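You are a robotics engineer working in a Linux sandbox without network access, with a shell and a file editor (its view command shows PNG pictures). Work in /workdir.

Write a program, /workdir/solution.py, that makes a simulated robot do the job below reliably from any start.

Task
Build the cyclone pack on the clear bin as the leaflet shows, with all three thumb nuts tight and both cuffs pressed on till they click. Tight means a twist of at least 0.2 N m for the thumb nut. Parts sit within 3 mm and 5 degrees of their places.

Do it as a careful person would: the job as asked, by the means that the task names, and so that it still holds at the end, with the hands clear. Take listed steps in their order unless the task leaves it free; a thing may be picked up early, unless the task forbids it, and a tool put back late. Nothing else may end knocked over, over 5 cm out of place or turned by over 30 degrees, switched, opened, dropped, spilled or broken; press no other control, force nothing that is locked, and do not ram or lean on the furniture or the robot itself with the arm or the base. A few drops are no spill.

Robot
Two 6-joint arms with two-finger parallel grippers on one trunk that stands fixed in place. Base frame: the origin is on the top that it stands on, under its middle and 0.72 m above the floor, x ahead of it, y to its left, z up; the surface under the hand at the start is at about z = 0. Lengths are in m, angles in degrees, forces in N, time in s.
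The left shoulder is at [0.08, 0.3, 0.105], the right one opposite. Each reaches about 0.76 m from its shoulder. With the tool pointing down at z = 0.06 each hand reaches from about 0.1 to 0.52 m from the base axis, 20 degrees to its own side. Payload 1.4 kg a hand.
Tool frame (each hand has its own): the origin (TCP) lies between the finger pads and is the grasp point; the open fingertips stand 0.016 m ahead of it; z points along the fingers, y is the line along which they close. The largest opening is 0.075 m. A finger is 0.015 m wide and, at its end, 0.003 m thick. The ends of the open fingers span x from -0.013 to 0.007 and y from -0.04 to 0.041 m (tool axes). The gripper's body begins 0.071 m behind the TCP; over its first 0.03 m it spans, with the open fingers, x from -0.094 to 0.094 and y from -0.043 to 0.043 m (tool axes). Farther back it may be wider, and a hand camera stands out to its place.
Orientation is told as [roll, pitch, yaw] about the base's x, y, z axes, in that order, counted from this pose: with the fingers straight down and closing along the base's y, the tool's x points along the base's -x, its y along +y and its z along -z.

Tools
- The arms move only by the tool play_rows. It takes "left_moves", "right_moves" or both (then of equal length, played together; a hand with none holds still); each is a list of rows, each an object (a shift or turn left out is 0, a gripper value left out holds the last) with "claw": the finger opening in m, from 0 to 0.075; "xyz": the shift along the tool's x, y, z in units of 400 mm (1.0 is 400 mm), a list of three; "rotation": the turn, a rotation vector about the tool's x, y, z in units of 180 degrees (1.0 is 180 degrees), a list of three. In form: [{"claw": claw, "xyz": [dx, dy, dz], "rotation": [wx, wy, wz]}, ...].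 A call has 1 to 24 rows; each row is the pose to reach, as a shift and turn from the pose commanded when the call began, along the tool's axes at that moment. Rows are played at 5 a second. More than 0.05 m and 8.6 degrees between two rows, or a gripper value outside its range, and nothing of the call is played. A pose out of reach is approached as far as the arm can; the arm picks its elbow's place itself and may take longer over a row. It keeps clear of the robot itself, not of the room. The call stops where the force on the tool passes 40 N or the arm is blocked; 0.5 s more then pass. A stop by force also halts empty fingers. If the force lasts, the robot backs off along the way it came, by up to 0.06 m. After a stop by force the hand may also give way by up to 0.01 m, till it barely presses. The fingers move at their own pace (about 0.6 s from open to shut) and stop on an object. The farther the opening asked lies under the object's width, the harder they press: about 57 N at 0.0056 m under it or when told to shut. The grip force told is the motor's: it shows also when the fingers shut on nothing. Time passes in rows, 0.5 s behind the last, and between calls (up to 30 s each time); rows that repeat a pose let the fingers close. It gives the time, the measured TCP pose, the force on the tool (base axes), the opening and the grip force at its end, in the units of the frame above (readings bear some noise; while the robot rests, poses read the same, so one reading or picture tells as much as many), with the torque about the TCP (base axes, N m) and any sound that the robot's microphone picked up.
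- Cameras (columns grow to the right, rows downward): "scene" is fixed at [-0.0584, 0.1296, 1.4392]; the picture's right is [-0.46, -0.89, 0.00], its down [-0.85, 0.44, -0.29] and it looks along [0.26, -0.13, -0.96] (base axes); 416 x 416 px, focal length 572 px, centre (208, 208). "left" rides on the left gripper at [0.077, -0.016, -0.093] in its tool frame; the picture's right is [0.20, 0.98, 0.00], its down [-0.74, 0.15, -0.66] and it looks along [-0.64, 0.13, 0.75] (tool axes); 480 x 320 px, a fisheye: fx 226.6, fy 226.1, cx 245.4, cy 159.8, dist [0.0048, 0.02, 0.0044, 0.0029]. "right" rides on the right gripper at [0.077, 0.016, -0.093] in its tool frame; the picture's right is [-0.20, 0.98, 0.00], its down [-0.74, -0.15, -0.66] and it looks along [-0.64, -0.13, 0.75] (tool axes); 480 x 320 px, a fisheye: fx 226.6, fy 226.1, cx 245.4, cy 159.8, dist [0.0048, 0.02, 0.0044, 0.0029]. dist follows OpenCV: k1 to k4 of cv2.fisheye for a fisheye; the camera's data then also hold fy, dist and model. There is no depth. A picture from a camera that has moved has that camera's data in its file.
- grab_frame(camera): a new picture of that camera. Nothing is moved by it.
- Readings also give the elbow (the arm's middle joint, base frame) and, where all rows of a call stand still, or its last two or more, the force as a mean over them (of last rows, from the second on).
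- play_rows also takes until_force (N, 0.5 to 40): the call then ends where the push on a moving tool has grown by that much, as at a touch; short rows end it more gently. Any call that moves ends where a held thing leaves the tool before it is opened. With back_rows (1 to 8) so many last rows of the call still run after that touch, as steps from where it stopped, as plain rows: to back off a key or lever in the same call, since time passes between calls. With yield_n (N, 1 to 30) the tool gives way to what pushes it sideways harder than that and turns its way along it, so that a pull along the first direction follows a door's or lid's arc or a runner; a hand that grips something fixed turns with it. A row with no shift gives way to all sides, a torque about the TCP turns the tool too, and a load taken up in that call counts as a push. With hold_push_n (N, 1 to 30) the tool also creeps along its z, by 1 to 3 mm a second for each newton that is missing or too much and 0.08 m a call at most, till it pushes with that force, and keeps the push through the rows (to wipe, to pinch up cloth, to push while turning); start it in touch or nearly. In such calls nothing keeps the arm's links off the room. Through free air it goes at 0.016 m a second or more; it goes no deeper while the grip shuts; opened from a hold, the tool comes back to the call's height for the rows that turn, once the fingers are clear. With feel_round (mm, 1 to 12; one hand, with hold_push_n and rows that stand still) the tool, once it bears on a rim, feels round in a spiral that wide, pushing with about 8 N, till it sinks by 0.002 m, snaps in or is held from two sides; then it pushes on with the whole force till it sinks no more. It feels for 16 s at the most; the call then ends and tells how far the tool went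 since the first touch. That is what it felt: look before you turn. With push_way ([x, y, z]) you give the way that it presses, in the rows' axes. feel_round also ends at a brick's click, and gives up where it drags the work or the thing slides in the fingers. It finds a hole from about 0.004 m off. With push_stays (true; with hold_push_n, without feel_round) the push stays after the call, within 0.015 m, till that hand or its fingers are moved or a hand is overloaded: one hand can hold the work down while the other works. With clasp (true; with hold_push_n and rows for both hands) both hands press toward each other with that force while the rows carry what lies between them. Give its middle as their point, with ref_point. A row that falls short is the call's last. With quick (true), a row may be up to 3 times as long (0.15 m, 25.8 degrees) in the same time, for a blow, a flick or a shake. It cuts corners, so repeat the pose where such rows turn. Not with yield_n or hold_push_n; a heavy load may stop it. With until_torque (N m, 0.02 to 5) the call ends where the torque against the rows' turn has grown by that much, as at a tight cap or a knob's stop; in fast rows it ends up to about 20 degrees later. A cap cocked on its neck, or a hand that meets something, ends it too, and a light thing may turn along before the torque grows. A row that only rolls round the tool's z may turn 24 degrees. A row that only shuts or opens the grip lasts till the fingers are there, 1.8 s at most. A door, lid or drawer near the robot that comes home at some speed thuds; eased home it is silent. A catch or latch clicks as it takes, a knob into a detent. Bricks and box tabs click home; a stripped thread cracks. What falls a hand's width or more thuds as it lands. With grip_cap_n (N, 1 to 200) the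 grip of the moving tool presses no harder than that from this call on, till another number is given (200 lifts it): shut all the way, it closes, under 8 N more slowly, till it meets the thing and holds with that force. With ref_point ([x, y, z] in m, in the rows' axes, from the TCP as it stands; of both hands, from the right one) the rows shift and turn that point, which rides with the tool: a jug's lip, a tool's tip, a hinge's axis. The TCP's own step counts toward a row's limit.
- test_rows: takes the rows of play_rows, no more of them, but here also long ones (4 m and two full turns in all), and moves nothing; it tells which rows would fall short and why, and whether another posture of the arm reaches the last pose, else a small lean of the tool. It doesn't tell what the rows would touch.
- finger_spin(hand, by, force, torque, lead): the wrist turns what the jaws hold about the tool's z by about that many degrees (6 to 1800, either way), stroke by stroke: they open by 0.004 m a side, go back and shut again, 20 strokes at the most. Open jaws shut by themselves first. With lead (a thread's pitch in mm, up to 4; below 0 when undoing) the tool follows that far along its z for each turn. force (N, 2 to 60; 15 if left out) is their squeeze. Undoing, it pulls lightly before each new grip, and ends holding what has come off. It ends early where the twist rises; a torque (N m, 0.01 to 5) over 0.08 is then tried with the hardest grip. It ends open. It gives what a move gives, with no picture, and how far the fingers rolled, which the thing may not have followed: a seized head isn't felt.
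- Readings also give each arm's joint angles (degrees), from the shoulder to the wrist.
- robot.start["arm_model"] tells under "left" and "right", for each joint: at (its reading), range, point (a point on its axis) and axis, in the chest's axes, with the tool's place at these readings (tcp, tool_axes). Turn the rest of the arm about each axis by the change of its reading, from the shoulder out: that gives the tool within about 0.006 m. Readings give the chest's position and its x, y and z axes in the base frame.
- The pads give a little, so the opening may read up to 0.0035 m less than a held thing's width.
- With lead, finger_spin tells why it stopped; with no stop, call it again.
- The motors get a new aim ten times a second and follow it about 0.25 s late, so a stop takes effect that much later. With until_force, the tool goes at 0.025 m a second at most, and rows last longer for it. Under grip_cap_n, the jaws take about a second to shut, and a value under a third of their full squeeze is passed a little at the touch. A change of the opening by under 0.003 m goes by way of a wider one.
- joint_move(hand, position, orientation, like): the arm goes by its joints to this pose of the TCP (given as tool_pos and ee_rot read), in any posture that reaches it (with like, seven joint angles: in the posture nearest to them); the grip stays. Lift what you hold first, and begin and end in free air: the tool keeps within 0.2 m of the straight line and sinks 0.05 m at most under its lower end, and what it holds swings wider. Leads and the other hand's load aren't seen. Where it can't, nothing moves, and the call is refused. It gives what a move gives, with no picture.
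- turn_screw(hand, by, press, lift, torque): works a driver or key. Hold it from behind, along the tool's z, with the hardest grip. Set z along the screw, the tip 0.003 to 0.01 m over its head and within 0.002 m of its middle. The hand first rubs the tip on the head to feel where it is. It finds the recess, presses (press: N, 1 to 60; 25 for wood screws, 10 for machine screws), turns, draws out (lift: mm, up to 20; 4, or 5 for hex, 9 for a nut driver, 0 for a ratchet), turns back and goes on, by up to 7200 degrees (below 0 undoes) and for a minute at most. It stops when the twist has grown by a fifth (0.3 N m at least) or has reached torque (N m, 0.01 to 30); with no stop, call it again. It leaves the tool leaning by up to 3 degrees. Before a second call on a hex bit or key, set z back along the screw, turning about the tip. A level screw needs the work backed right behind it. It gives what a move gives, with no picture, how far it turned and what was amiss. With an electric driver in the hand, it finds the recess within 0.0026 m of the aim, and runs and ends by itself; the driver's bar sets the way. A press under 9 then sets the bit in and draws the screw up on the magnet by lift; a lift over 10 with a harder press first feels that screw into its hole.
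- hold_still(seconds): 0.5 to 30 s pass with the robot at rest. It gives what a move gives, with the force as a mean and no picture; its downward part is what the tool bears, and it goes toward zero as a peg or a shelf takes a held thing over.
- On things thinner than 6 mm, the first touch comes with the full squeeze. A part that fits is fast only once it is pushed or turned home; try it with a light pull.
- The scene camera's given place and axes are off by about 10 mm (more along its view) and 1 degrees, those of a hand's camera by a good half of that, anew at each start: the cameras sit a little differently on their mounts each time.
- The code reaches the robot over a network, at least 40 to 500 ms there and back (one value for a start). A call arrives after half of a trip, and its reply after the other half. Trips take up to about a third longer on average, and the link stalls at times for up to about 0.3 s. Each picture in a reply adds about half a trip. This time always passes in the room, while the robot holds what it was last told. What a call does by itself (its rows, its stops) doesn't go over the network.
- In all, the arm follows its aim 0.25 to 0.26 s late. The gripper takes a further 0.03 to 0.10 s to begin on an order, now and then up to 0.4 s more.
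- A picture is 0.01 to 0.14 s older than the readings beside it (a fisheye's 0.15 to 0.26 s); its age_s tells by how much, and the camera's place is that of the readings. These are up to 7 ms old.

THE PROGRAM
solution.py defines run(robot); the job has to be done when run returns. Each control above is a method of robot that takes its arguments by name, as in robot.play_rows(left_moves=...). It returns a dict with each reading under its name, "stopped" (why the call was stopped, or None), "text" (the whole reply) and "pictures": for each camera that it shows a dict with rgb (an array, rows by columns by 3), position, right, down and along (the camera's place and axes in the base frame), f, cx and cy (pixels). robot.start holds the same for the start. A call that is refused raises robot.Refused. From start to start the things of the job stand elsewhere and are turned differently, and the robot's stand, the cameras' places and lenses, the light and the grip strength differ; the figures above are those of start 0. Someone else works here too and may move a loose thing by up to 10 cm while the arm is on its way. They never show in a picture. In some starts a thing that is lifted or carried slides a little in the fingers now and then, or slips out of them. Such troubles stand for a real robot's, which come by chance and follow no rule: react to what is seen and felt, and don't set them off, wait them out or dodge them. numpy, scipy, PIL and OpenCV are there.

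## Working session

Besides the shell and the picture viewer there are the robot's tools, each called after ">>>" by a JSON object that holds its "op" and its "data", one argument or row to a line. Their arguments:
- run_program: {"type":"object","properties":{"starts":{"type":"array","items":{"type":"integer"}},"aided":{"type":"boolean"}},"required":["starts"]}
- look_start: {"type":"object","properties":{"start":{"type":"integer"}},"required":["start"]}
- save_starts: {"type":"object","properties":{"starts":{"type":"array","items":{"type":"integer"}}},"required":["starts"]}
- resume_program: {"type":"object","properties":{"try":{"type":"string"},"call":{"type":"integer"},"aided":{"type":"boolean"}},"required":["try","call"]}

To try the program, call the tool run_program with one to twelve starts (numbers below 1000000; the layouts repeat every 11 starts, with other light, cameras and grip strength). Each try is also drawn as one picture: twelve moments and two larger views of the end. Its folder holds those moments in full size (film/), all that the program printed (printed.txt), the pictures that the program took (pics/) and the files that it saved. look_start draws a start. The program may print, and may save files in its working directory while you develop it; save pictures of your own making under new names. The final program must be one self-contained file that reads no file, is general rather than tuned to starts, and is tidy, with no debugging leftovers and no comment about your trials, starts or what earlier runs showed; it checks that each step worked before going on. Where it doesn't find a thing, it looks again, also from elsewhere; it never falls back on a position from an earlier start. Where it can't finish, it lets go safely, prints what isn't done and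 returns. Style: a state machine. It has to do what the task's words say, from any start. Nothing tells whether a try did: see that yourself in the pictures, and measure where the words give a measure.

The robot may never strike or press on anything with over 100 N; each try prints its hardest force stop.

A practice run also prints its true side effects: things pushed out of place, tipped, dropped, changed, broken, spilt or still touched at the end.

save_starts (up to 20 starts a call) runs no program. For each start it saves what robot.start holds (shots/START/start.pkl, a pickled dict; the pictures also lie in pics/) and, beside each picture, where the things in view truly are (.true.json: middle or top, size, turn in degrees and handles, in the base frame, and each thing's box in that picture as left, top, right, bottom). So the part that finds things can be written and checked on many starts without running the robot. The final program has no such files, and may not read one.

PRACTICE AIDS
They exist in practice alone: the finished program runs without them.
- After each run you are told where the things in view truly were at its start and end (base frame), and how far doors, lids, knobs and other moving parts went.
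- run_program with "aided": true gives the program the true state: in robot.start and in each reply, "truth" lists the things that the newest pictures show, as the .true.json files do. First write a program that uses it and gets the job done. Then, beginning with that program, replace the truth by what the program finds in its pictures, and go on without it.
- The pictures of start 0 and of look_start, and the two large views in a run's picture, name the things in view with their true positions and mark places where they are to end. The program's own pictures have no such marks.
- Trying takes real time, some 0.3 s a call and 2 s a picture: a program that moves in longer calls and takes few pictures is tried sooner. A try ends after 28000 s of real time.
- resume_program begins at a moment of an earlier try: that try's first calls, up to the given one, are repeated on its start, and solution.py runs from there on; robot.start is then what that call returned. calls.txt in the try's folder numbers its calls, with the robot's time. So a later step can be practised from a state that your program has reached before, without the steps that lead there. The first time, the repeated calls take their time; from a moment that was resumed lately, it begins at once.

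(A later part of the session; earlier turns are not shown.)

```bash
cd /workdir; cat src/g_job.py
```

```text
# ---------------------------------------------------------------- the job

OPEN = 0.075
THREAD_PITCH = 1.0 * MM
TIGHT_TWIST = 0.45
MOST_SETBACKS = 16
CUFFS = (INLET_CUFF, OUTLET_CUFF)
FEELING_STEPS = [(0, 0), (0, 0), (1.4, 0), (-1.4, 0), (0, 1.3), (0, -1.3), (2.8, 0), (-2.8, 0)]


class Job:
    """The state machine. Each state is a method that returns the next state."""

    def __init__(self, robot):
        self.rig, self.room = Rig(robot), Room()
        self.arms = list(self.rig.arms.values())
        self.todo = [(kind, spot) for kind, spots in LEAFLET_STEPS for spot in spots]
        self.setbacks, self.searches = 0, 0
        self.views, self.clues, self.bad_poses, self.nuts_to_check, self.sample_view = [], [], [], [], {}
        self.arm = self.thing = self.spot = self.transfer = self.seat = self.swing = None
        self.gripped = self.held = None

    def run(self):
        state, refusals = self.survey, 0
        while state and refusals <= 2 * MOST_SETBACKS:
            try:
                state = state()
            except self.rig.robot.Refused as refusal:
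                refusals += 1
                for arm in self.arms:
                    arm.in_step = False
                state = self.setback(f"the robot refused a move ({refusal})", self.resume)
        if self.todo:
            print("Not done: " + ", ".join(kind.name for kind, _ in self.todo) + ".")
        else:
            print("The cyclone pack is built.")

    # ------------------------------------------------------------ helpers

    def setback(self, text, state):
        """Goes on with state, unless the present step has gone wrong too often."""
        print(f"Setback: {text}.")
        self.setbacks += 1
        if self.setbacks <= MOST_SETBACKS:
            return state
        return self.finish if self.held is None else self.put_back

    def resume(self):
        """Takes the work up again after a step that was broken off."""
        if self.held is not None:
            return self.put_back
        if self.thing and self.thing.fitted and (self.thing.kind, self.spot) in self.todo:
            return self.verify
        return self.choose if self.sample_view else self.survey

    def obstacles(self, arm, but=None):
        return np.vstack([self.room.obstacles(but), arm.other().bulk(PARK)])

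    def seat_of(self, kind, spot):
        return self.room.of(BIN)[0].T @ pose([spot[0] * MM, spot[1] * MM, kind.seat])

    def park(self, arm):
        return np.abs(arm.q - PARK).max() < 0.1 or self.go(arm, PARK)

    def go(self, arm, q, claw=None, then=()):
        """Takes the arm to the joint angles q, if the way is free and the robot could go on to then."""
        if q is not PARK and not self.park(arm.other()):
            return False
        carrying = arm is self.arm and self.held is not None
        body = hand_spheres(arm.hand, max(arm.opening, claw or 0))
        if carrying:
            body = np.vstack([body, balls(apply(self.held, self.thing.kind.skin))])
        obstacles = self.obstacles(arm, self.thing if carrying else None)
        route = plan_route(arm, arm.q, q, body, obstacles)
        if route is None or not arm.allows([*route, *then], claw):
            halves = [plan_route(arm, a, b, body, obstacles) for a, b in ((arm.q, SURVEY[15]), (SURVEY[15], q))]
            route = halves[0] + halves[1] if all(halves) else None
            if route is None or not arm.allows([*route, *then], claw):
                return False
        return arm.travel(route, claw, 0.7 if carrying else 1.0)

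    def pack_shift(self, view, bodies):
        """How the pack lies in this view against where it is expected."""
        pack = [(thing.kind.shape, thing.T) for thing in self.room.things
                if thing is not self.thing and (thing.fitted or thing.kind is BIN)]
        middle = shifted(self.room.of(BIN)[0].T, UP * 0.12)
        return fit_shapes(pack, [view], [MM, MM, 0.5 * MM, 0.002, 0.002, 0.003], middle, bodies).T

    def check_held(self):
        """Looks how the part sits in the fingers, and whether it has slid or turned in them; returns the view."""
        view, kind = self.arm.look(), self.thing.kind
        T, across = view.tool @ self.gripped, view.tool[:3, 1]
        ahead = np.cross(across, UP) / norm(across[:2])
        frame = pose(apply(view.tool, PAD), np.c_[ahead, across, np.cross(ahead, across)])
        fit = slid = fit_shapes([(kind.shape, T)], [view], [0.7 * MM, 0.3 * MM, 0.7 * MM, 0.006, 0.03, 0.02], frame)
        spins = np.linspace(-0.21, 0.21, 7) if kind.period else []
        for axis, steps in ((2, -MM * np.array([0, 3, 6, 10])), (5, spins), (4, (-0.2, -0.1, 0.1, 0.2)), (5, spins[2:5])):
            fits = [fit_shapes([(kind.shape, T)], [view], [3 * MM, 0.3 * MM, 6 * MM, 0.01, 0.1, 0.1], frame, reach=6,
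                               start=slid.step + step * np.eye(6)[axis]) for step in steps]
            slid = max([slid, *fits], key=lambda each: each.quality)
        if slid.quality > max(0.36, fit.quality + 0.1 if kind.period else max(1.6 * fit.quality, fit.quality + 0.17)):
            self.held = self.gripped = inverse(view.tool) @ slid.T @ T
        elif fit.quality > 0.2:
            self.held = inverse(view.tool) @ at_height(fit.T @ T, T[2, 3])
        return view

    def height(self):
        """How far the held part is above the pose where it is to go."""
        return (self.arm.pose() @ self.held)[2, 3] - self.seat[2, 3]

    def lose(self, thing, where):
        """Forgets a thing's pose, to search for it round where."""
        self.room.things.remove(thing)
        thing.fitted = False
        self.clues.append(where)
        self.views, self.searches = [], 0

    def clicked(self):
        news = [sound for sound in self.rig.sounds if "snap" in sound or "pop" in sound]
        return bool(news) and news[-1].rfind("snap") > news[-1].rfind("pop")

    # ------------------------------------------------------------ finding things

    def survey(self):
        """Looks over the table with both hands, calibrates the arms and finds the things."""
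        for arm in self.arms:
            self.views.append(arm.look())
            arm.travel([PARK], OPEN)
        for arm in self.arms:
            for q in SURVEY:
                arm.travel([q])
                self.views.append(arm.look())
            arm.travel([PARK])
        mounts = {}
        for arm in self.arms:
            own = [view for view in self.views if view.hand == arm.hand]
            mounts[arm.hand], self.sample_view[arm] = gauge_mount(own), own[-1]
        if None in mounts.values():
            return self.setback("the fingers do not show clearly", self.survey)
        adjustment = Adjustment(self.views, mounts)
        if not adjustment.match_features():
            return self.setback("the views do not fit together", self.survey)
        for arm in self.arms:
            arm.chain.white = table_colour([view for view in self.views if view.hand == arm.hand])
        for reach in (4, 3):
            if self.room.missing():
                self.room.take_stock(self.views)
            adjustment.match_things(self.room.things, reach)
        for thing in self.room.things:
            thing.T[2, 3] = 0
        self.room.height_doubt = 0.4 * MM
        self.room.add_leaflet(adjustment.sure_spots())
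        return self.search if self.room.missing() else self.choose

    def search(self):
        """Looks for what is missing: first round where it last was, then where the table has been seen least."""
        points, bodies = self.room.free_points(), self.room.bodies()
        need = np.prod([np.ones(len(points))] + [1 - 0.5 * sight_of(view, points, bodies) for view in self.views], 0)
        arms = self.arms
        if self.clues and self.searches < 2:
            away = np.min([np.linalg.norm(points[:, :2] - clue[:2], axis=1) for clue in self.clues], 0)
            need *= away < (0.13, 0.25)[self.searches]
            arms = [arm for arm in arms if any(clue[1] * SIDE[arm.hand] >= 0 for clue in self.clues)]
        self.searches += 1
        fresh = []
        for arm in arms:
            for q in plan_looks(arm, self.sample_view[arm], points, need, self.room, 6, self.searches):
                if self.go(arm, q, OPEN):
                    fresh.append(arm.look())
        self.views += fresh
        before = self.room.loose()
        self.room.take_stock(fresh, fallen_too=True)
        self.clues += [thing.T[:3, 3] for thing in before if thing not in self.room.things]
        if self.room.missing() and self.searches < 4:
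            return self.search
        self.clues = []
        return self.choose

    # ------------------------------------------------------------ moving a part

    def choose(self):
        """Picks the part, the hand and the grip for the leaflet's next step."""
        if self.nuts_to_check:
            self.thing, self.spot = self.nuts_to_check.pop(), None
            return self.reach_nut
        if not self.todo:
            return self.finish
        kind = self.todo[0][0]
        things = [thing for thing in self.room.loose() if thing.kind is kind]
        if not things or not self.room.of(BIN):
            self.views, self.searches = [], 2
            self.setbacks += 4
            return self.setback(f"the {BIN.name if things else kind.name} is not to be seen", self.search)
        spots = [spot for each, spot in self.todo if each is kind]
        places = [self.places_for(things[0], self.seat_of(kind, spot), rise_for(kind)) for spot in spots]
        picks = [self.picks_for(thing) for thing in things]
        ways = [[pair_up(thing, pick, place) for place in places] for thing, pick in zip(things, picks)]
        costs = np.array([[found[0].cost if found else 20.0 for found in row] for row in ways])
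        pairs = sorted(zip(*linear_sum_assignment(costs)), key=lambda pair: costs[pair] + 10 * (costs[pair] > 3.5)
                       - 2 * (ways[pair[0]][pair[1]][0].place.cost if costs[pair] < 3.5 else 0))
        for i, j in pairs:
            self.spot = None
            relays = self.relays(things[i], picks[i], places[j]) if costs[i, j] > 3.5 else []
            if relays and relays[0].cost + 1 < costs[i, j] and self.approach(relays):
                return self.pick
            self.spot = spots[j]
            if self.approach(ways[i][j]):
                return self.pick
        self.spot = None
        for i, j in pairs:
            if self.approach(self.relays(things[i], picks[i], places[j])) or self.approach(self.clearings(things[i])):
                return self.pick
        for thing in things:
            self.lose(thing, thing.T[:3, 3])
        self.setbacks += 4
        return self.setback(f"there is no way to bring the {kind.name} to its place", self.search)

    def picks_for(self, thing):
        return {arm: plan_picks(arm, thing, self.obstacles(arm, thing)) for arm in self.arms}

    def places_for(self, thing, goal, rise, picks=None):
        """The ways to set a thing down at goal, with any upright grip or with the tilts of these picks."""
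        tilts = {arm: {tilt for tilt, _ in picks[arm]} if picks else TILTS for arm in self.arms}
        return {arm: plan_places(arm, thing.kind, goal, rise, self.obstacles(arm, thing), tilts[arm])
                for arm in self.arms}

    def free_spots(self, thing, but=None):
        """Poses of free spots of the table, the roomiest and nearest to the thing first."""
        spots = [pose([x, y, 0]) for x in np.arange(0.16, 0.52, 0.04) for y in np.arange(-0.32, 0.33, 0.04)]
        spaces = [min(0.045, self.room.space_for(thing.kind, spot, but)) for spot in spots]
        ranks = [norm(spot[:3, 3] - thing.T[:3, 3]) - 10 * space for spot, space in zip(spots, spaces)]
        return [spots[k] for k in np.argsort(ranks) if spaces[k] > 0.012]

    def relays(self, thing, picks, places=None):
        """Transfers to free spots of the table; their cost includes that of going on from there to the places."""
        if not any(picks.values()):
            return []
        if not thing.upright():
            return self.standings(thing, picks) or self.layings(thing, picks)
        found = []
        for count, goal in enumerate(self.free_spots(thing)[:40]):
            if len(found) >= 6 and count >= 8:
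                break
            transfers = pair_up(thing, picks, self.places_for(thing, goal, 0.03, picks))[:2]
            if transfers:
                there = Thing(thing.kind, goal)
                again = {arm: plan_picks(arm, there, self.obstacles(arm, thing)) for arm in self.arms}
                found += with_onward(transfers, pair_up(there, again, places or again))
        return sorted(found, key=lambda transfer: transfer.cost)

    def standings(self, thing, picks, enough=8):
        """Transfers that stand a fallen part up on a free spot."""
        kind, found = thing.kind, []
        picks = {arm: {key: pick for key, pick in picks[arm].items() if abs(key[0]) < 60 + kind.sway()} for arm in picks}
        rests = [np.eye(4)] + [pose(R=yaw_turn(yaw)) @ kind.leaning(kind.sway()) for yaw in range(0, 360, 20)]
        for spot in self.free_spots(thing)[::2] if any(picks.values()) else []:
            transfers = [transfer for rest in rests
                         for transfer in pair_up(thing, picks, self.places_for(thing, spot @ rest, 0.03, picks))]
            found += sorted(transfers, key=lambda transfer: transfer.cost)[:2]
            if len(found) >= enough:
                break
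        return sorted(found, key=lambda transfer: transfer.cost)

    def layings(self, thing, picks):
        """Transfers that lay a fallen part down in such a way that it can then be stood up."""
        kind, found = thing.kind, []
        steep = kind.leaning(max(kind.lying, min(lean_of(thing.T), 107)))
        for spot in self.free_spots(thing)[::3]:
            for yaw in range(0, 360, 30):
                there = Thing(kind, spot @ pose(R=yaw_turn(yaw)) @ kind.leaning(kind.lying))
                if self.room.space_for(kind, there.T) > 0.015:
                    places = self.places_for(thing, spot @ pose(R=yaw_turn(yaw)) @ steep, 0.03, picks)
                    transfers = pair_up(thing, picks, places)[:1]
                    if transfers:
                        again = {arm: plan_picks(arm, there, self.obstacles(arm, thing)) for arm in self.arms}
                        found += with_onward(transfers, self.standings(there, again, 1))
            if len(found) >= 5:
                break
        return sorted(found, key=lambda transfer: transfer.cost)

    def clearings(self, thing):
        """Transfers that take one of a thing's near neighbours out of the way."""
        gaps = {other: clearance(balls(apply(thing.T, thing.kind.skin)), other.bulk())
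                for other in self.room.loose() if other is not thing}
        for other in sorted(gaps, key=gaps.get):
            found = self.relays(other, self.picks_for(other)) if gaps[other] < 0.05 else []
< truncated lines 289-326 >
...), 6)):
            arm.grip(0.0)
        if not arm.holds(thing.kind):
            arm.grip(pick.opening)
            arm.rise_to(shifted(goal, UP * pick.rise))
            self.bad_poses.append(pick.T)
            self.lose(thing, thing.T[:3, 3])
            return self.setback(f"the fingers did not get hold of the {thing.kind.name}", self.search)
        self.gripped = inverse(arm.pose()) @ thing.T
        self.gripped[1, 3] -= apply(self.gripped, UP * (thing.kind.tips + 8 * MM))[1]
        self.held = self.gripped
        if pick.aside.any():
            arm.glide(shifted(goal, pick.aside + UP * 4 * MM), 0.003)
            arm.settle(shifted(goal, pick.aside + UP * 4 * MM), (1.2 * MM, 3 * MM, 0.05), 2)
        if arm.holds(thing.kind):
            arm.glide(shifted(goal, pick.aside + UP * (pick.rise + 3 * MM)), 0.006)
        return self.carry

    def carry(self):
        """Takes the part to just above its place."""
        if self.arm.holds(self.thing.kind):
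            self.check_held()
            if self.bring_to(self.transfer):
                return self.insert if self.spot else self.set_down
        if not self.arm.holds(self.thing.kind):
            return self.dropped
        return self.setback(f"the way is barred for the {self.thing.kind.name}", self.put_back)

    def bring_to(self, transfer):
        """Moves the held part over the transfer's goal; returns whether it got there."""
        arm, place = self.arm, transfer.place
        self.transfer, self.seat = transfer, transfer.goal
        tops = [arm.chain.solve(shifted(transfer.goal, UP * place.rise) @ inverse(self.held), 1.0), place.path[0]]
        return any(top is not None and arm.holds(self.thing.kind) and self.go(arm, top) for top in tops)

    def put_back(self):
        """Takes a part that cannot be fitted with this grip to a free spot of the table."""
        arm, thing, old = self.arm, self.thing, self.transfer
        self.bad_poses.append(old.place.T)
        self.spot = None
        if norm((arm.pose() @ self.held)[:2, 3] - old.goal[:2, 3]) < 0.01:
            arm.rise_to(shifted(old.goal, UP * old.place.rise) @ inverse(self.held))
        picks = {arm: {(old.tilt, old.bearing): old.pick}, arm.other(): {}}
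        rests = [np.eye(4)] if thing.upright() else [
            pose(R=yaw_turn(yaw)) @ thing.kind.leaning(lean_of(thing.T)) for yaw in range(0, 360, 30)]
        for spot, rest in itertools.product(self.free_spots(thing, thing)[:30], rests):
            for transfer in pair_up(thing, picks, self.places_for(thing, spot @ rest, 0.03, picks)):
                if self.bring_to(transfer):
                    return self.set_down
            if not arm.holds(thing.kind):
                return self.dropped
        arm.shift(-UP * (arm.pose() @ self.held)[2, 3], 0.005, until_force=10)
        arm.grip(old.pick.opening)
        return self.dropped

    def dropped(self):
        """The part has left the fingers, perhaps into its place."""
        arm, thing = self.arm, self.thing
        where, self.held = (arm.pose() @ self.held)[:3, 3], None
        text = f"the {thing.kind.name} slipped out of the fingers"
        if self.spot and norm(where[:2] - self.transfer.goal[:2, 3]) < 0.012:
            arm.rise_to(shifted(self.transfer.place.T, UP * self.transfer.place.rise))
            thing.T, thing.fitted = self.transfer.goal, True
            return self.setback(text, self.verify)
        arm.rise_to(shifted(arm.pose(), UP * 0.03))
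        self.lose(thing, where)
        return self.setback(text, self.search)

    def set_down(self):
        """Sets the part on the table, to be gripped anew."""
        arm, thing = self.arm, self.thing
        above = shifted(self.seat, UP * 6 * MM)
        arm.glide(above @ inverse(self.held), 0.006)
        if arm.holds(thing.kind):
            self.check_held()
            arm.settle(above @ inverse(self.held), (2 * MM, 2.5 * MM, 0.01))
            self.lower(self.seat)
        if not arm.holds(thing.kind):
            return self.dropped
        had_fallen = not thing.upright()
        thing.T = shifted(self.seat, ((arm.pose() @ self.held)[:3, 3] - self.seat[:3, 3]) * [1, 1, 0])
        arm.grip(self.transfer.place.opening)
        self.held = None
        arm.rise_to(shifted(arm.pose(), UP * max(0.03, self.transfer.pick.rise)))
        if had_fallen:
            self.lose(thing, thing.T[:3, 3])
        return self.setback(f"the {thing.kind.name} needs a new grip", self.search if had_fallen else self.choose)

    def insert(self):
        """Lines the part up over its guides and lowers it; where it sticks, tries again a little aside."""
        arm, kind = self.arm, self.thing.kind
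        hover = kind.entry - kind.seat + 5 * MM
        across = arm.pose()[:3, 1] * [1, 1, 0]
        self.rig.sounds.clear()
        for attempt, (ahead, aside) in enumerate(FEELING_STEPS):
            if self.height() > hover + 15 * MM:
                self.check_held()
            if not hover - 3 * MM < self.height() < hover + 8 * MM:
                arm.glide(shifted(self.seat, UP * hover) @ inverse(self.held), 0.006)
            if not arm.holds(kind):
                return self.dropped
            view = self.check_held()
            seen = self.pack_shift(view, [(kind.shape, view.tool @ self.held)]) @ self.transfer.goal
            self.seat = at_height(seen, self.transfer.goal[2, 3])
            aim = shifted(self.seat, (ahead * np.cross(across, UP) + aside * across) * MM)
            arm.settle(shifted(aim, UP * hover) @ inverse(self.held), (0.5 * MM, 2.5 * MM, 0.007), 5)
            lowest = self.lower(aim)
            seated = kind.proud + (1.3 + 0.3 * min(attempt, 2) if kind is NUT else 3) * MM
            if arm.holds(kind) and seated < lowest < kind.entry - kind.seat - 3 * MM:
                arm.press(10)
                lowest = self.height() + MM
                arm.press(0)
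            if not arm.holds(kind):
                return self.dropped
            if lowest < seated:
                return self.click if kind in CUFFS else self.release
            print(f"The {kind.name} sticks {lowest / MM:.0f} mm above its seat.")
            hover = min(hover + 2 * MM, self.height() + 7 * MM)
        self.setbacks += 2
        return self.setback(f"the {kind.name} does not go in", self.put_back)

    def lower(self, aim):
        """Lowers the held part towards the pose aim until it rests, and leaves it unloaded; returns its height."""
        arm, stalls = self.arm, 0
        while stalls < 2 and arm.holds(self.thing.kind) and self.height() > -6 * MM:
            before = self.height()
            step = 0.5 * gap(arm.pose(), aim @ inverse(self.held)) * (not stalls)
            step[2] = -4 * MM if stalls else -np.clip(before + 3 * MM, 5 * MM, 7 * MM)
            arm.play(arm.line(step, 0.003))
            stalls = stalls + 1 if before - self.height() < -0.3 * step[2] else 0
        lowest = self.height()
        arm.glide(shifted(arm.pose(), -UP * MM), 0.005)
        return lowest

    def click(self):
        """Presses a cuff on until it is heard to snap."""
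        for force in (6, 12, 18, 25, 32):
            if not self.clicked() and self.arm.holds(self.thing.kind):
                self.arm.press(force)
        self.arm.press(0)
        if self.clicked():
            return self.release
        if not self.arm.holds(self.thing.kind):
            return self.dropped
        return self.setback(f"the {self.thing.kind.name} does not click",
                            self.put_back if self.setbacks % 3 == 2 else self.insert)

    def release(self):
        """Lets go of the seated part."""
        self.arm.grip(self.transfer.place.opening)
        self.held = None
        self.thing.T, self.thing.fitted = self.transfer.goal, True
        self.arm.rise_to(shifted(self.arm.pose(), UP * self.transfer.place.rise))
        return self.verify

    def sighting(self, view):
        """The pose in which a view shows the part that was fitted last, and how surely (None: it cannot tell)."""
        kind, others = self.thing.kind, self.room.bodies(self.thing)
        shift = self.pack_shift(view, [(kind.shape, self.thing.T)])
        T = shift @ self.thing.T
        fit = max((fit_shapes([(kind.shape, T)], [view], [MM, MM, 3 * MM, 0.03, 0.03, 0.02], T, others,
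                              start=[0, 0, z, 0, 0, 0]) for z in {0, kind.proud}), key=lambda fit: fit.quality)
        sureness = fit.quality + 0.1 * has_colour(kind, fit.T @ T, [view], others)
        return inverse(shift) @ fit.T @ T, sureness if fit.count > 18 else None

    def verify(self):
        """Checks that the part has stayed in its place, from more sides if one view leaves a doubt."""
        arm, thing, kind = self.arm, self.thing, self.thing.kind

        def is_low(T):
            return T[2, 3] - kind.seat - kind.proud < 3 * MM and lean_of(T) < 4.5

        T, sureness = self.sighting(arm.look())
        if (sureness or 0) < 0.42 or not is_low(T):
            top = apply(thing.T, [UP * kind.height])
            looks = plan_looks(arm, self.sample_view[arm], top, np.ones(1), self.room, 3, self.setbacks, thing)
            found = [self.sighting(arm.look()) for q in looks if self.go(arm, q, OPEN)]
            found = sorted([pair for pair in found if pair[1] is not None], key=lambda pair: pair[1])
            T, sureness = found[len(found) // 2] if found else (T, sureness)
        if sureness is not None and sureness < 0.37:
            self.lose(thing, thing.T[:3, 3])
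            return self.setback(f"the {kind.name} is not in its place", self.search)
        if not is_low(T) or (kind in CUFFS and not self.clicked()):
            thing.T, thing.fitted = pose(T[:3, 3], thing.T[:3, :3]), False
            return self.setback(f"the {kind.name} does not sit right", self.choose)
        return self.reach_nut if kind is NUT else self.tick_off

    def tick_off(self):
        """Ends a step; when the last nut is tight, the others are to be tried once more."""
        print(f"Done: {self.thing.kind.name}.")
        self.todo.remove((self.thing.kind, self.spot))
        self.setbacks, self.bad_poses = 0, []
        if self.thing.kind is NUT and self.todo[0][0] is not NUT:
            self.nuts_to_check = [nut for nut in self.room.of(NUT) if nut is not self.thing]
        return self.choose

    # ------------------------------------------------------------ the thumb nuts

    def nut_pose(self, heading):
        """The tool's pose for a grip on the nut that is being turned."""
        return pose(self.seat[:3, 3] + UP * MM) @ grasp_pose(NUT, heading, self.swing.tilt)

    def sweep(self, start, end, row, drop=0.0, **options):
        """Turns the hand about the nut's axis."""
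        chain = self.arm.chain
        path = [chain.solve(shifted(self.nut_pose(heading), -UP * drop), -1.0)
                for heading in np.linspace(start, end, 2 + int(abs(end - start) / row))[1:]]
        commands = [chain.forward(q) for q in path if q is not None]
        self.arm.play(commands + commands[-1:], **options)

    def grip_nut(self):
        """Brings the hand down round the nut, at the start of its swing, and shuts it."""
        goal = self.nut_pose(self.swing.start)
        self.arm.get_in_step()
        if norm(gap(self.arm.pose(), goal)[:3]) > 6 * MM:
            self.arm.glide(goal, 0.004)
        self.arm.settle(goal, (1.5 * MM, 1.5 * MM, 0.05), 3)
        self.arm.grip(0.0)
        return self.arm.holds(NUT)

    def leave_nut(self):
        self.arm.grip(self.swing.reach.opening)
        self.arm.shift(UP * self.swing.reach.rise, 0.008)

    def reach_nut(self):
        """Brings the hand that has the widest swing over the nut."""
        centre = self.thing.T[:3, 3]
        swings = [swing for arm in self.arms for swing in plan_swings(arm, centre, self.obstacles(arm, self.thing))]
        for self.swing in sorted(swings, key=lambda swing: -swing.worth):
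            self.arm, reach = self.swing.arm, self.swing.reach
            if self.go(self.arm, reach.path[0], reach.opening, reach.path[1:]):
                return self.screw if self.spot else self.tighten
        self.setbacks += 4
        return self.setback("no hand can get to the nut", self.verify)

    def screw(self):
        """Runs the nut down its stud, stroke by stroke, until the twist rises."""
        arm, nut, start, end = self.arm, self.thing, self.swing.start, self.swing.end
        foot = self.pack_shift(arm.look(), [(NUT.shape, nut.T)]) @ nut.T
        for _ in range(0, 10 * 360, start - end):
            self.seat = shifted(foot, UP * max(0.0, NUT.proud - THREAD_PITCH * nut.turned / 360))
            if not self.grip_nut():
                self.leave_nut()
                return self.setback("the fingers did not get hold of the nut on its stud", self.verify)
            fresh = nut.turned < 250
            self.sweep(start, end, 4 if fresh else 7.5, (5 if fresh else 1) * MM, until_torque=0.35)
            if arm.stopped:
                self.leave_nut()
                return self.tighten
            nut.turned += start - end
            arm.grip(self.swing.reach.opening)
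            self.sweep(end, start, 7.5)
        self.leave_nut()
        nut.turned = 0
        self.setbacks += 3
        return self.setback("the nut turns without getting tight", self.verify)

    def tighten(self):
        """Turns the nut on in small steps until its twist is well above what counts as tight."""
        arm, nut, start = self.arm, self.thing, self.swing.start
        if not self.go(arm, self.swing.reach.path[0]):
            return self.setback("the hand cannot get back to the nut", self.reach_nut)
        view = arm.look()
        self.seat = self.pack_shift(view, [(NUT.shape, nut.T)]) @ nut.T
        T, sureness = self.sighting(view)
        if (sureness or 0) > 0.42 and T[2, 3] > NUT.seat + 3 * MM and nut.turned < 4 * 360:
            return self.setback("the hand was stopped before the nut is down", self.screw)
        twist = 0.0
        for _ in range(3):
            if twist > TIGHT_TWIST or not self.grip_nut():
                break
            for heading in np.arange(start, start - 36, -3):
                self.sweep(heading, heading - 3, 2)
                twist = max(twist, arm.moment[2])
                if twist > TIGHT_TWIST:
                    break
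            else:
                arm.grip(self.swing.reach.opening)
                self.sweep(start - 36, start, 7.5)
        self.leave_nut()
        if twist < 0.75 * TIGHT_TWIST:
            return self.setback("the nut is not tight yet", self.screw)
        print(f"The nut took a twist of {twist:.2f} N m.")
        return self.tick_off if self.spot else self.choose

    # ------------------------------------------------------------ the end

    def finish(self):
        """Takes the hands away."""
        for arm in self.arms:
            self.park(arm)


def run(robot):
    Job(robot).run()
```

```bash
cd /workdir; sed -n 280,335p src/g_job.py; cat src/d_search.py
```

```text
                break
        return sorted(found, key=lambda transfer: transfer.cost)

    def clearings(self, thing):
        """Transfers that take one of a thing's near neighbours out of the way."""
        gaps = {other: clearance(balls(apply(thing.T, thing.kind.skin)), other.bulk())
                for other in self.room.loose() if other is not thing}
        for other in sorted(gaps, key=gaps.get):
            found = self.relays(other, self.picks_for(other)) if gaps[other] < 0.05 else []
            if found:
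                return found
        return []

    def approach(self, transfers):
        """Brings a hand over the part for the first of the transfers that it can get to."""
        def went_wrong(transfer):
            return sum(norm(gap(T, reach.T) * [1, 1, 1, 0.06, 0.06, 0.06]) < 0.02
                       for T in self.bad_poses for reach in (transfer.pick, transfer.place))

        for self.transfer in sorted(transfers, key=went_wrong)[:12]:
            self.arm, self.thing, pick = self.transfer.arm, self.transfer.thing, self.transfer.pick
            deeper = self.arm.chain.solve(shifted(pick.T, -5 * MM * UP), 0.0)
            if self.go(self.arm, pick.path[0], pick.opening, [pick.path[1] if deeper is None else deeper]):
                return True
        return False

    def pick(self):
        """Checks that the part and its neighbours are still in their places, grips it and lifts it."""
        arm, thing, pick = self.arm, self.thing, self.transfer.pick
        view = arm.look()
        T, quality = self.room.fit(thing.kind, thing.T, [view], thing, 3 * MM, 6)
        gone = self.room.doubtful(view, thing) if self.setbacks < 3 else []
        if quality is not None and quality < 0.25:
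            gone.append(thing)
        if gone:
            for each in gone:
                self.lose(each, each.T[:3, 3])
            return self.setback(f"the {gone[-1].kind.name} is not where it was", self.search)
        thing.T, moved = T, norm(T[:3, 3] - thing.T[:3, 3])
        if moved > min(3 + self.setbacks, 6) * MM:
            return self.setback(f"the {thing.kind.name} has shifted", self.choose)
        goal = thing.T @ self.transfer.grasp
        arm.glide(shifted(goal, UP * 8 * MM), 0.008)
        if not arm.stopped:
            arm.glide(goal, 0.002)
        if not arm.stopped and (arm.settle(goal, (0.9 * MM, 1.4 * MM, 0.02), 3)
                                or arm.settle(goal, (2 * MM, 2.5 * MM, 0.03), 6)):
            arm.grip(0.0)
        if not arm.holds(thing.kind):
            arm.grip(pick.opening)
            arm.rise_to(shifted(goal, UP * pick.rise))
            self.bad_poses.append(pick.T)
            self.lose(thing, thing.T[:3, 3])
            return self.setback(f"the fingers did not get hold of the {thing.kind.name}", self.search)
        self.gripped = inverse(arm.pose()) @ thing.T
        self.gripped[1, 3] -= apply(self.gripped, UP * (thing.kind.tips + 8 * MM))[1]


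# ---------------------------------------------------------------- finding things

TABLE_LOW, TABLE_HIGH = np.array([-0.02, -0.42]), np.array([0.78, 0.42])


def table_colour(views):
    """The colour that the table has in these views of one camera."""
    points = np.array([(x, y, 0) for x in np.arange(0.05, 0.55, 0.02) for y in np.arange(-0.35, 0.35, 0.02)])
    colours = np.vstack([sample(view.rgb, view.project(points[view.shows(points)])) for view in views])
    light = colours.sum(1, dtype=float)
    low, high = np.percentile(light, [45, 75])
    return np.median(colours[(light >= low) & (light <= high)], axis=0)


def open_pixels(view, things):
    """Mask of the pixels that show neither the hand nor one of the things that hide what is behind them."""
    mask = view.free_pixels()
    for thing in things:
        points = apply(inverse(view.T) @ thing.T, thing.kind.skin)
        outline = view.pixels_of(points[points[:, 2] > 0])
        if len(outline) and thing.kind is not BIN:
            cv2.fillConvexPoly(mask, cv2.convexHull(np.round(outline).astype(np.int32)), 0)
    return mask


class Overhead:
    """Views laid on level planes and averaged, so that what lies in a plane comes out sharp."""

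    CELL, BLOCK = 1.5 * MM, 8

    def __init__(self, views, kinds, things):
        self.views, self.rings = views, {}
        self.blocks = np.ceil((TABLE_HIGH - TABLE_LOW) / self.CELL / self.BLOCK).astype(int)
        self.masks = [open_pixels(view, things) for view in views]
        keys = {self.key(r, z) for kind in kinds for _, _, r, z in kind.shape.circles}
        for height in {z for _, z in keys}:
            field = self.field(height)
            self.rings.update({(r, z): self.ring(r, field) for r, z in keys if z == height})

    @staticmethod
    def key(radius, z):
        return round(radius, 4), round(z / 0.002) * 0.002

    def picture(self, z, paint, blank, blank_weight):
        """The mean, on the plane z, of a blank and of what paint makes of the views' colours."""
        steps = [(np.arange(-1, count + 1) + 0.5) * self.BLOCK - 0.5 for count in self.blocks]
        grid = np.dstack([*np.meshgrid(*steps, indexing="ij"), np.zeros(self.blocks + 2)]) * self.CELL
        grid += [*TABLE_LOW, z]
        total = np.zeros((*((self.blocks + 2) * self.BLOCK), len(blank) + 1), np.float32)
        for view, mask in zip(self.views, self.masks):
            pixels = view.project(grid)
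            way = view.T[:3, 3] - grid
            distance = np.linalg.norm(way, axis=2)
            weight = np.clip(0.2 * way[..., 2] / distance ** 2 - 0.25, 0, 0.75) ** 2 * view.inside(pixels)
            weight[weight > 0] *= ~view.behind_other_arm(grid[weight > 0])
            if not weight.any():
                continue
            rows, columns = [slice(max(0, k.min() - 1), k.max() + 2) for k in np.nonzero(weight)]
            fine = cv2.resize(np.dstack([pixels, weight])[rows, columns].astype(np.float32), None,
                              fx=self.BLOCK, fy=self.BLOCK)
            image = np.dstack([paint(view.rgb / np.float32(view.chain.white)), mask]).astype(np.float32)
            layer = cv2.remap(image, fine[..., :2], None, cv2.INTER_LINEAR)
            weight = layer[..., -1] * fine[..., 2]
            layer[..., -1] = 1
            total[rows.start * self.BLOCK:rows.stop * self.BLOCK,
                  columns.start * self.BLOCK:columns.stop * self.BLOCK] += layer * weight[..., None]
        total = total[self.BLOCK:-self.BLOCK, self.BLOCK:-self.BLOCK]
        return (total[..., :-1] + blank_weight * np.float32(blank)) / (total[..., -1:] + blank_weight)

    def field(self, z):
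        """The direction of the plane's edges as cosine and sine of twice their angle, weak ones scaled down."""
        picture = np.log(self.picture(z, np.asarray, (1, 1, 1), 1e-4) + 0.15)
        a, b = cv2.Scharr(picture, -1, 0, 1) / 32, cv2.Scharr(picture, -1, 1, 0) / 32
        scale = (a * a + b * b).sum(2) + 0.03 ** 2
        return (a * a - b * b).sum(2) / scale, (2 * a * b).sum(2) / scale

    def ring(self, radius, field):
        """How well a circle about each cell lies on edges."""
        span = int(radius / self.CELL) + 2
        a, b = np.mgrid[-span:span + 1, -span:span + 1]
        near = np.maximum(0, 1 - np.abs(np.hypot(a, b) - radius / self.CELL))
        angle = 2 * np.arctan2(b, a)
        return sum(cv2.filter2D(part, -1, (wave(angle) * near / near.sum()).astype(np.float32),
                                borderType=cv2.BORDER_CONSTANT) for part, wave in zip(field, (np.cos, np.sin)))

    def peaks(self, score):
        """The cells and points of the table where score is highest."""
        cells = np.argwhere(score == cv2.dilate(score, np.ones((11, 11), np.uint8)))
        cells = cells[np.argsort(-score[tuple(cells.T)])[:40]]
        return [(tuple(cell), [*(TABLE_LOW + cell * self.CELL), 0]) for cell in cells]

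    def patches(self, kind):
        """Spots where the table shows most of a part's colour, shadows left aside."""
        def likeness(colours):
            light = np.log(colours.mean(2) + 0.15)
            busy = cv2.GaussianBlur(np.hypot(cv2.Scharr(light, -1, 1, 0), cv2.Scharr(light, -1, 0, 1)), (0, 0), 2) ** 2
            return np.exp(-colour_miss(kind, colours) ** 2) * busy / (busy + 0.4)

        like = self.picture(kind.width / 2, likeness, [0], 0.04)[..., 0]
        return [pose(point) for _, point in self.peaks(cv2.GaussianBlur(like, (0, 0), 0.35 * kind.width / self.CELL))]

    def guesses(self, kind):
        """The likeliest poses of a thing of this kind that stands on the table."""
        circles = kind.shape.circles
        weights = np.sqrt(circles[:, 2]) / np.sqrt(circles[:, 2]).sum()
        maps = [self.rings[self.key(r, z)] * np.float32(weight) for (_, _, r, z), weight in zip(circles, weights)]
        best, yaws = np.full(maps[0].shape, -1.0, np.float32), np.zeros(maps[0].shape)
        for yaw in range(0, kind.period, 2) if kind.period else [0]:
            shifts = np.round(-circles[:, :3] @ yaw_turn(yaw)[:2].T / self.CELL).astype(int)
            score = sum(np.roll(one, shift, (0, 1)) for one, shift in zip(maps, shifts))
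            yaws[score > best] = yaw
            best = np.maximum(best, score)
        return [pose(point, yaw_turn(yaws[cell])) for cell, point in self.peaks(best)]


def colour_miss(kind, colours):
    """How far colours, in shares of the table's, are from a part's; up to 1 passes."""
    miss = np.log((colours + 0.05) / (np.array(kind.colour) / 100 + 0.05))
    level = miss.mean(-1)
    return np.maximum(np.abs(level) / 0.7, np.linalg.norm(miss - level[..., None], axis=-1) / 0.38)


def has_colour(kind, T, views, bodies):
    """Whether the views show the part's colour where it would be."""
    if kind.colour is None:
        return True
    points = apply(T, [(x, y, kind.tips + 4 * MM) for x, y in ring(8, 0.4 * kind.width)])
    colours = np.vstack([sample(view.rgb, view.project(points[in_sight(view, points, bodies)])) / view.chain.white
                         for view in views])
    return not len(colours) or colour_miss(kind, np.median(colours, axis=0)) < 1


def in_sight(view, points, bodies):
    shown = view.shows(points)
    shown[shown] = ~hidden_by(bodies, points[shown], view.T[:3, 3])
    return shown


TRUNK = blocks((0, 0, 0, 0.05, 0, 0.6))
ARM_BASES = blocks(*[(0.06, y, 0, *row) for y in (-0.3, 0.3) for row in ((0.034, 0, 0.06), (0.055, 0.06, 0.15))])
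BEYOND_THE_TABLE = blocks((0.45, -0.62, 0, 0, 0, 0.1, 0.4, 0.2), (0.45, 0.64, 0, 0, 0, 0.06, 0.4, 0.2))


class Room:
    """What is known to be on the table."""

    def __init__(self):
        self.things, self.fixtures = [], np.vstack([TRUNK, ARM_BASES, BEYOND_THE_TABLE])
        self.height_doubt = 2 * MM

    def of(self, kind):
        return [thing for thing in self.things if thing.kind is kind]

    def loose(self):
        return [thing for thing in self.things if thing.kind.width and not thing.fitted]

    def missing(self):
        return [kind for kind, count in COUNTS.items() if len(self.of(kind)) < count]

    def bodies(self, but=None):
        return [(thing.kind.shape, thing.T) for thing in self.things if thing is not but]

    def obstacles(self, but=None):
        return np.vstack([self.fixtures] + [thing.bulk() for thing in self.things if thing is not but])

    def space_for(self, kind, T, but=None):
        """The gap that would be left round a thing at T."""
        return clearance(balls(apply(T, kind.skin)), self.obstacles(but))

    def could_hold(self, kind, T, slack):
        """Whether a thing at T would be on the table and overlap no other by more than slack."""
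        middle = apply(T, UP * kind.height / 2)
        apart = all(norm(thing.middle() - middle) > 0.4 * (thing.kind.width + kind.width) for thing in self.loose())
        return apart and 0.01 < middle[0] < (0.74 if lean_of(T) < 8 else 0.66) and self.space_for(kind, T) > -slack

    def free_points(self):
        """Points just above the table where a thing could be."""
        points = np.array([(x, y, 0.012) for x in np.arange(0.01, 0.73, 0.015) for y in np.arange(-0.39, 0.39, 0.015)])
        return points[distances(balls(points), self.obstacles()) > 5 * MM]

    def add_leaflet(self, spots):
        """Fits the leaning board with the leaflet to the spots that belong to no thing, and keeps clear of it."""
        spots = spots[(spots[:, 2] > 0.012) & (spots[:, 0] > 0.2) & (np.abs(spots) < [0.9, 0.42, 0.4]).all(1)]
        spots = spots[distances(balls(spots), self.obstacles()) > 0.015]
        if len(spots) < 10:
            return
        terms, weights = np.c_[np.ones(len(spots)), spots[:, 1:]], np.ones(len(spots))
        for width in (30, 20, 10, 5, 5, 4):
            front, skew, lean = np.linalg.lstsq(terms * weights[:, None], spots[:, 0] * weights, rcond=None)[0]
            weights = 1 / (1 + ((spots[:, 0] - terms @ [front, skew, lean]) / (width * MM)) ** 2)
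        low, high = spots[weights > 0.4].min(0), spots[weights > 0.4].max(0)
        y, half = (low[1] + high[1]) / 2, (high[1] - low[1]) / 2 + 0.04
        steps = [(front + skew * y + lean * z + 0.096, y, 0, 0, 0, z + 0.015, 0.1, half, -math.atan(skew))
                 for z in np.arange(0, high[2] + 0.03, 0.015)]
        self.fixtures = np.vstack([self.fixtures, blocks(*steps)])

    def fit(self, kind, T, views, but=None, spread=4 * MM, reach=4.0, most=8, least=0.25):
        """A thing's pose near T on the table, and how well the views bear it out.

        That is None if the views together show fewer edges than the share least of the thing's own.
        """
        middle, others = apply(T, UP * kind.height / 2), self.bodies(but)
        views = [view for view in views if view.sees(middle, 0.5) and in_sight(view, middle[None], others)[0]]
        views = sorted(views, key=lambda view: norm(view.T[:3, 3] - middle))[:most]
        turning = 0.15 if 8 < lean_of(T) < 172 else 0.05 * bool(kind.period)
        fit = fit_shapes([(kind.shape, T)], views, [spread, spread, self.height_doubt, 0, 0, turning], pose(middle),
                         others, reach)
        if fit.count < least * len(kind.shape.edges(np.array([0.2, 0, 0.3]))[0]):
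            return T, None
        return fit.T @ T, fit.quality * has_colour(kind, fit.T @ T, views, others)

    def doubtful(self, view, but):
        """The loose things that should show in the view and do not."""
        near = [thing for thing in self.loose() if thing is not but and view.sees(thing.T[:3, 3], 0.3)]
        qualities = [self.fit(thing.kind, thing.T, [view], thing, MM)[1] for thing in near]
        return [thing for thing, quality in zip(near, qualities) if quality is not None and quality < 0.12]

    def take_stock(self, views, fallen_too=False):
        """Forgets the loose things that are not in their places and searches for all that are missing."""
        for thing in self.loose():
            quality = self.fit(thing.kind, thing.T, views, thing, MM)[1]
            if quality is not None and quality < 0.22:
                self.things.remove(thing)
        kinds = sorted(self.missing(), key=lambda kind: -kind.radius)
        overhead = Overhead(views, kinds, self.things)
        standing = [overhead.guesses(kind) for kind in kinds]
        overhead.rings.clear()
        for kind, guesses in zip(kinds, standing):
            wanted = COUNTS[kind] - len(self.of(kind))
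            guesses = [T for T in guesses if self.could_hold(kind, T, 4 * MM)][:wanted + 4]
            if fallen_too and not kind.period:
                guesses += self.fallen_guesses(kind, overhead.patches(kind), wanted + 3, views)
            self.adopt(kind, guesses, views)
        for view in views:
            view.gradient = None

    def fallen_guesses(self, kind, patches, count, views):
        """The likeliest poses of a part that lies on its side or its head in one of the patches."""
        def refined(starts, *reaches):
            for reach in reaches:
                fits = [self.fit(kind, T, views, None, reach * MM, reach, 4) for T in starts]
                starts = [T for T, _ in sorted(fits, key=lambda fit: -(fit[1] or 0))]
            return starts

        gaps = distances(balls([T[:3, 3] + UP * kind.width / 2 for T in patches]), self.obstacles())
        rests = [pose(R=yaw_turn(yaw)) @ kind.leaning(kind.lying) for yaw in range(0, 360, 20)]
        guesses = []
        for patch in [T for T, space in zip(patches, gaps) if space > 0.25 * kind.width][:count]:
            best = refined([patch @ rest for rest in rests], 9, 6)[:4]
            slid = [shifted(T, T[:3, 2] * [1, 1, 0] * share * kind.height) for T in best for share in (-0.2, 0.2)]
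            guesses += refined(best + slid, 6)[:4]
            if kind not in (SHROUD, FILTER, SLEEVE):
                guesses += refined([patch @ kind.leaning(180)], 7)
        return guesses

    def adopt(self, kind, guesses, views):
        """Takes the guesses that the views bear out for things; in doubt a thing is not upside down."""
        fits = [self.fit(kind, T, views, least=1.0) for T in guesses]
        for T, quality in sorted(fits, key=lambda fit: 0.015 * (lean_of(fit[0]) > 172) - (fit[1] or 0)):
            if (quality or 0) > 0.3 and kind in self.missing() and self.could_hold(kind, T, 3 * MM):
                self.things.append(Thing(kind, T))
```

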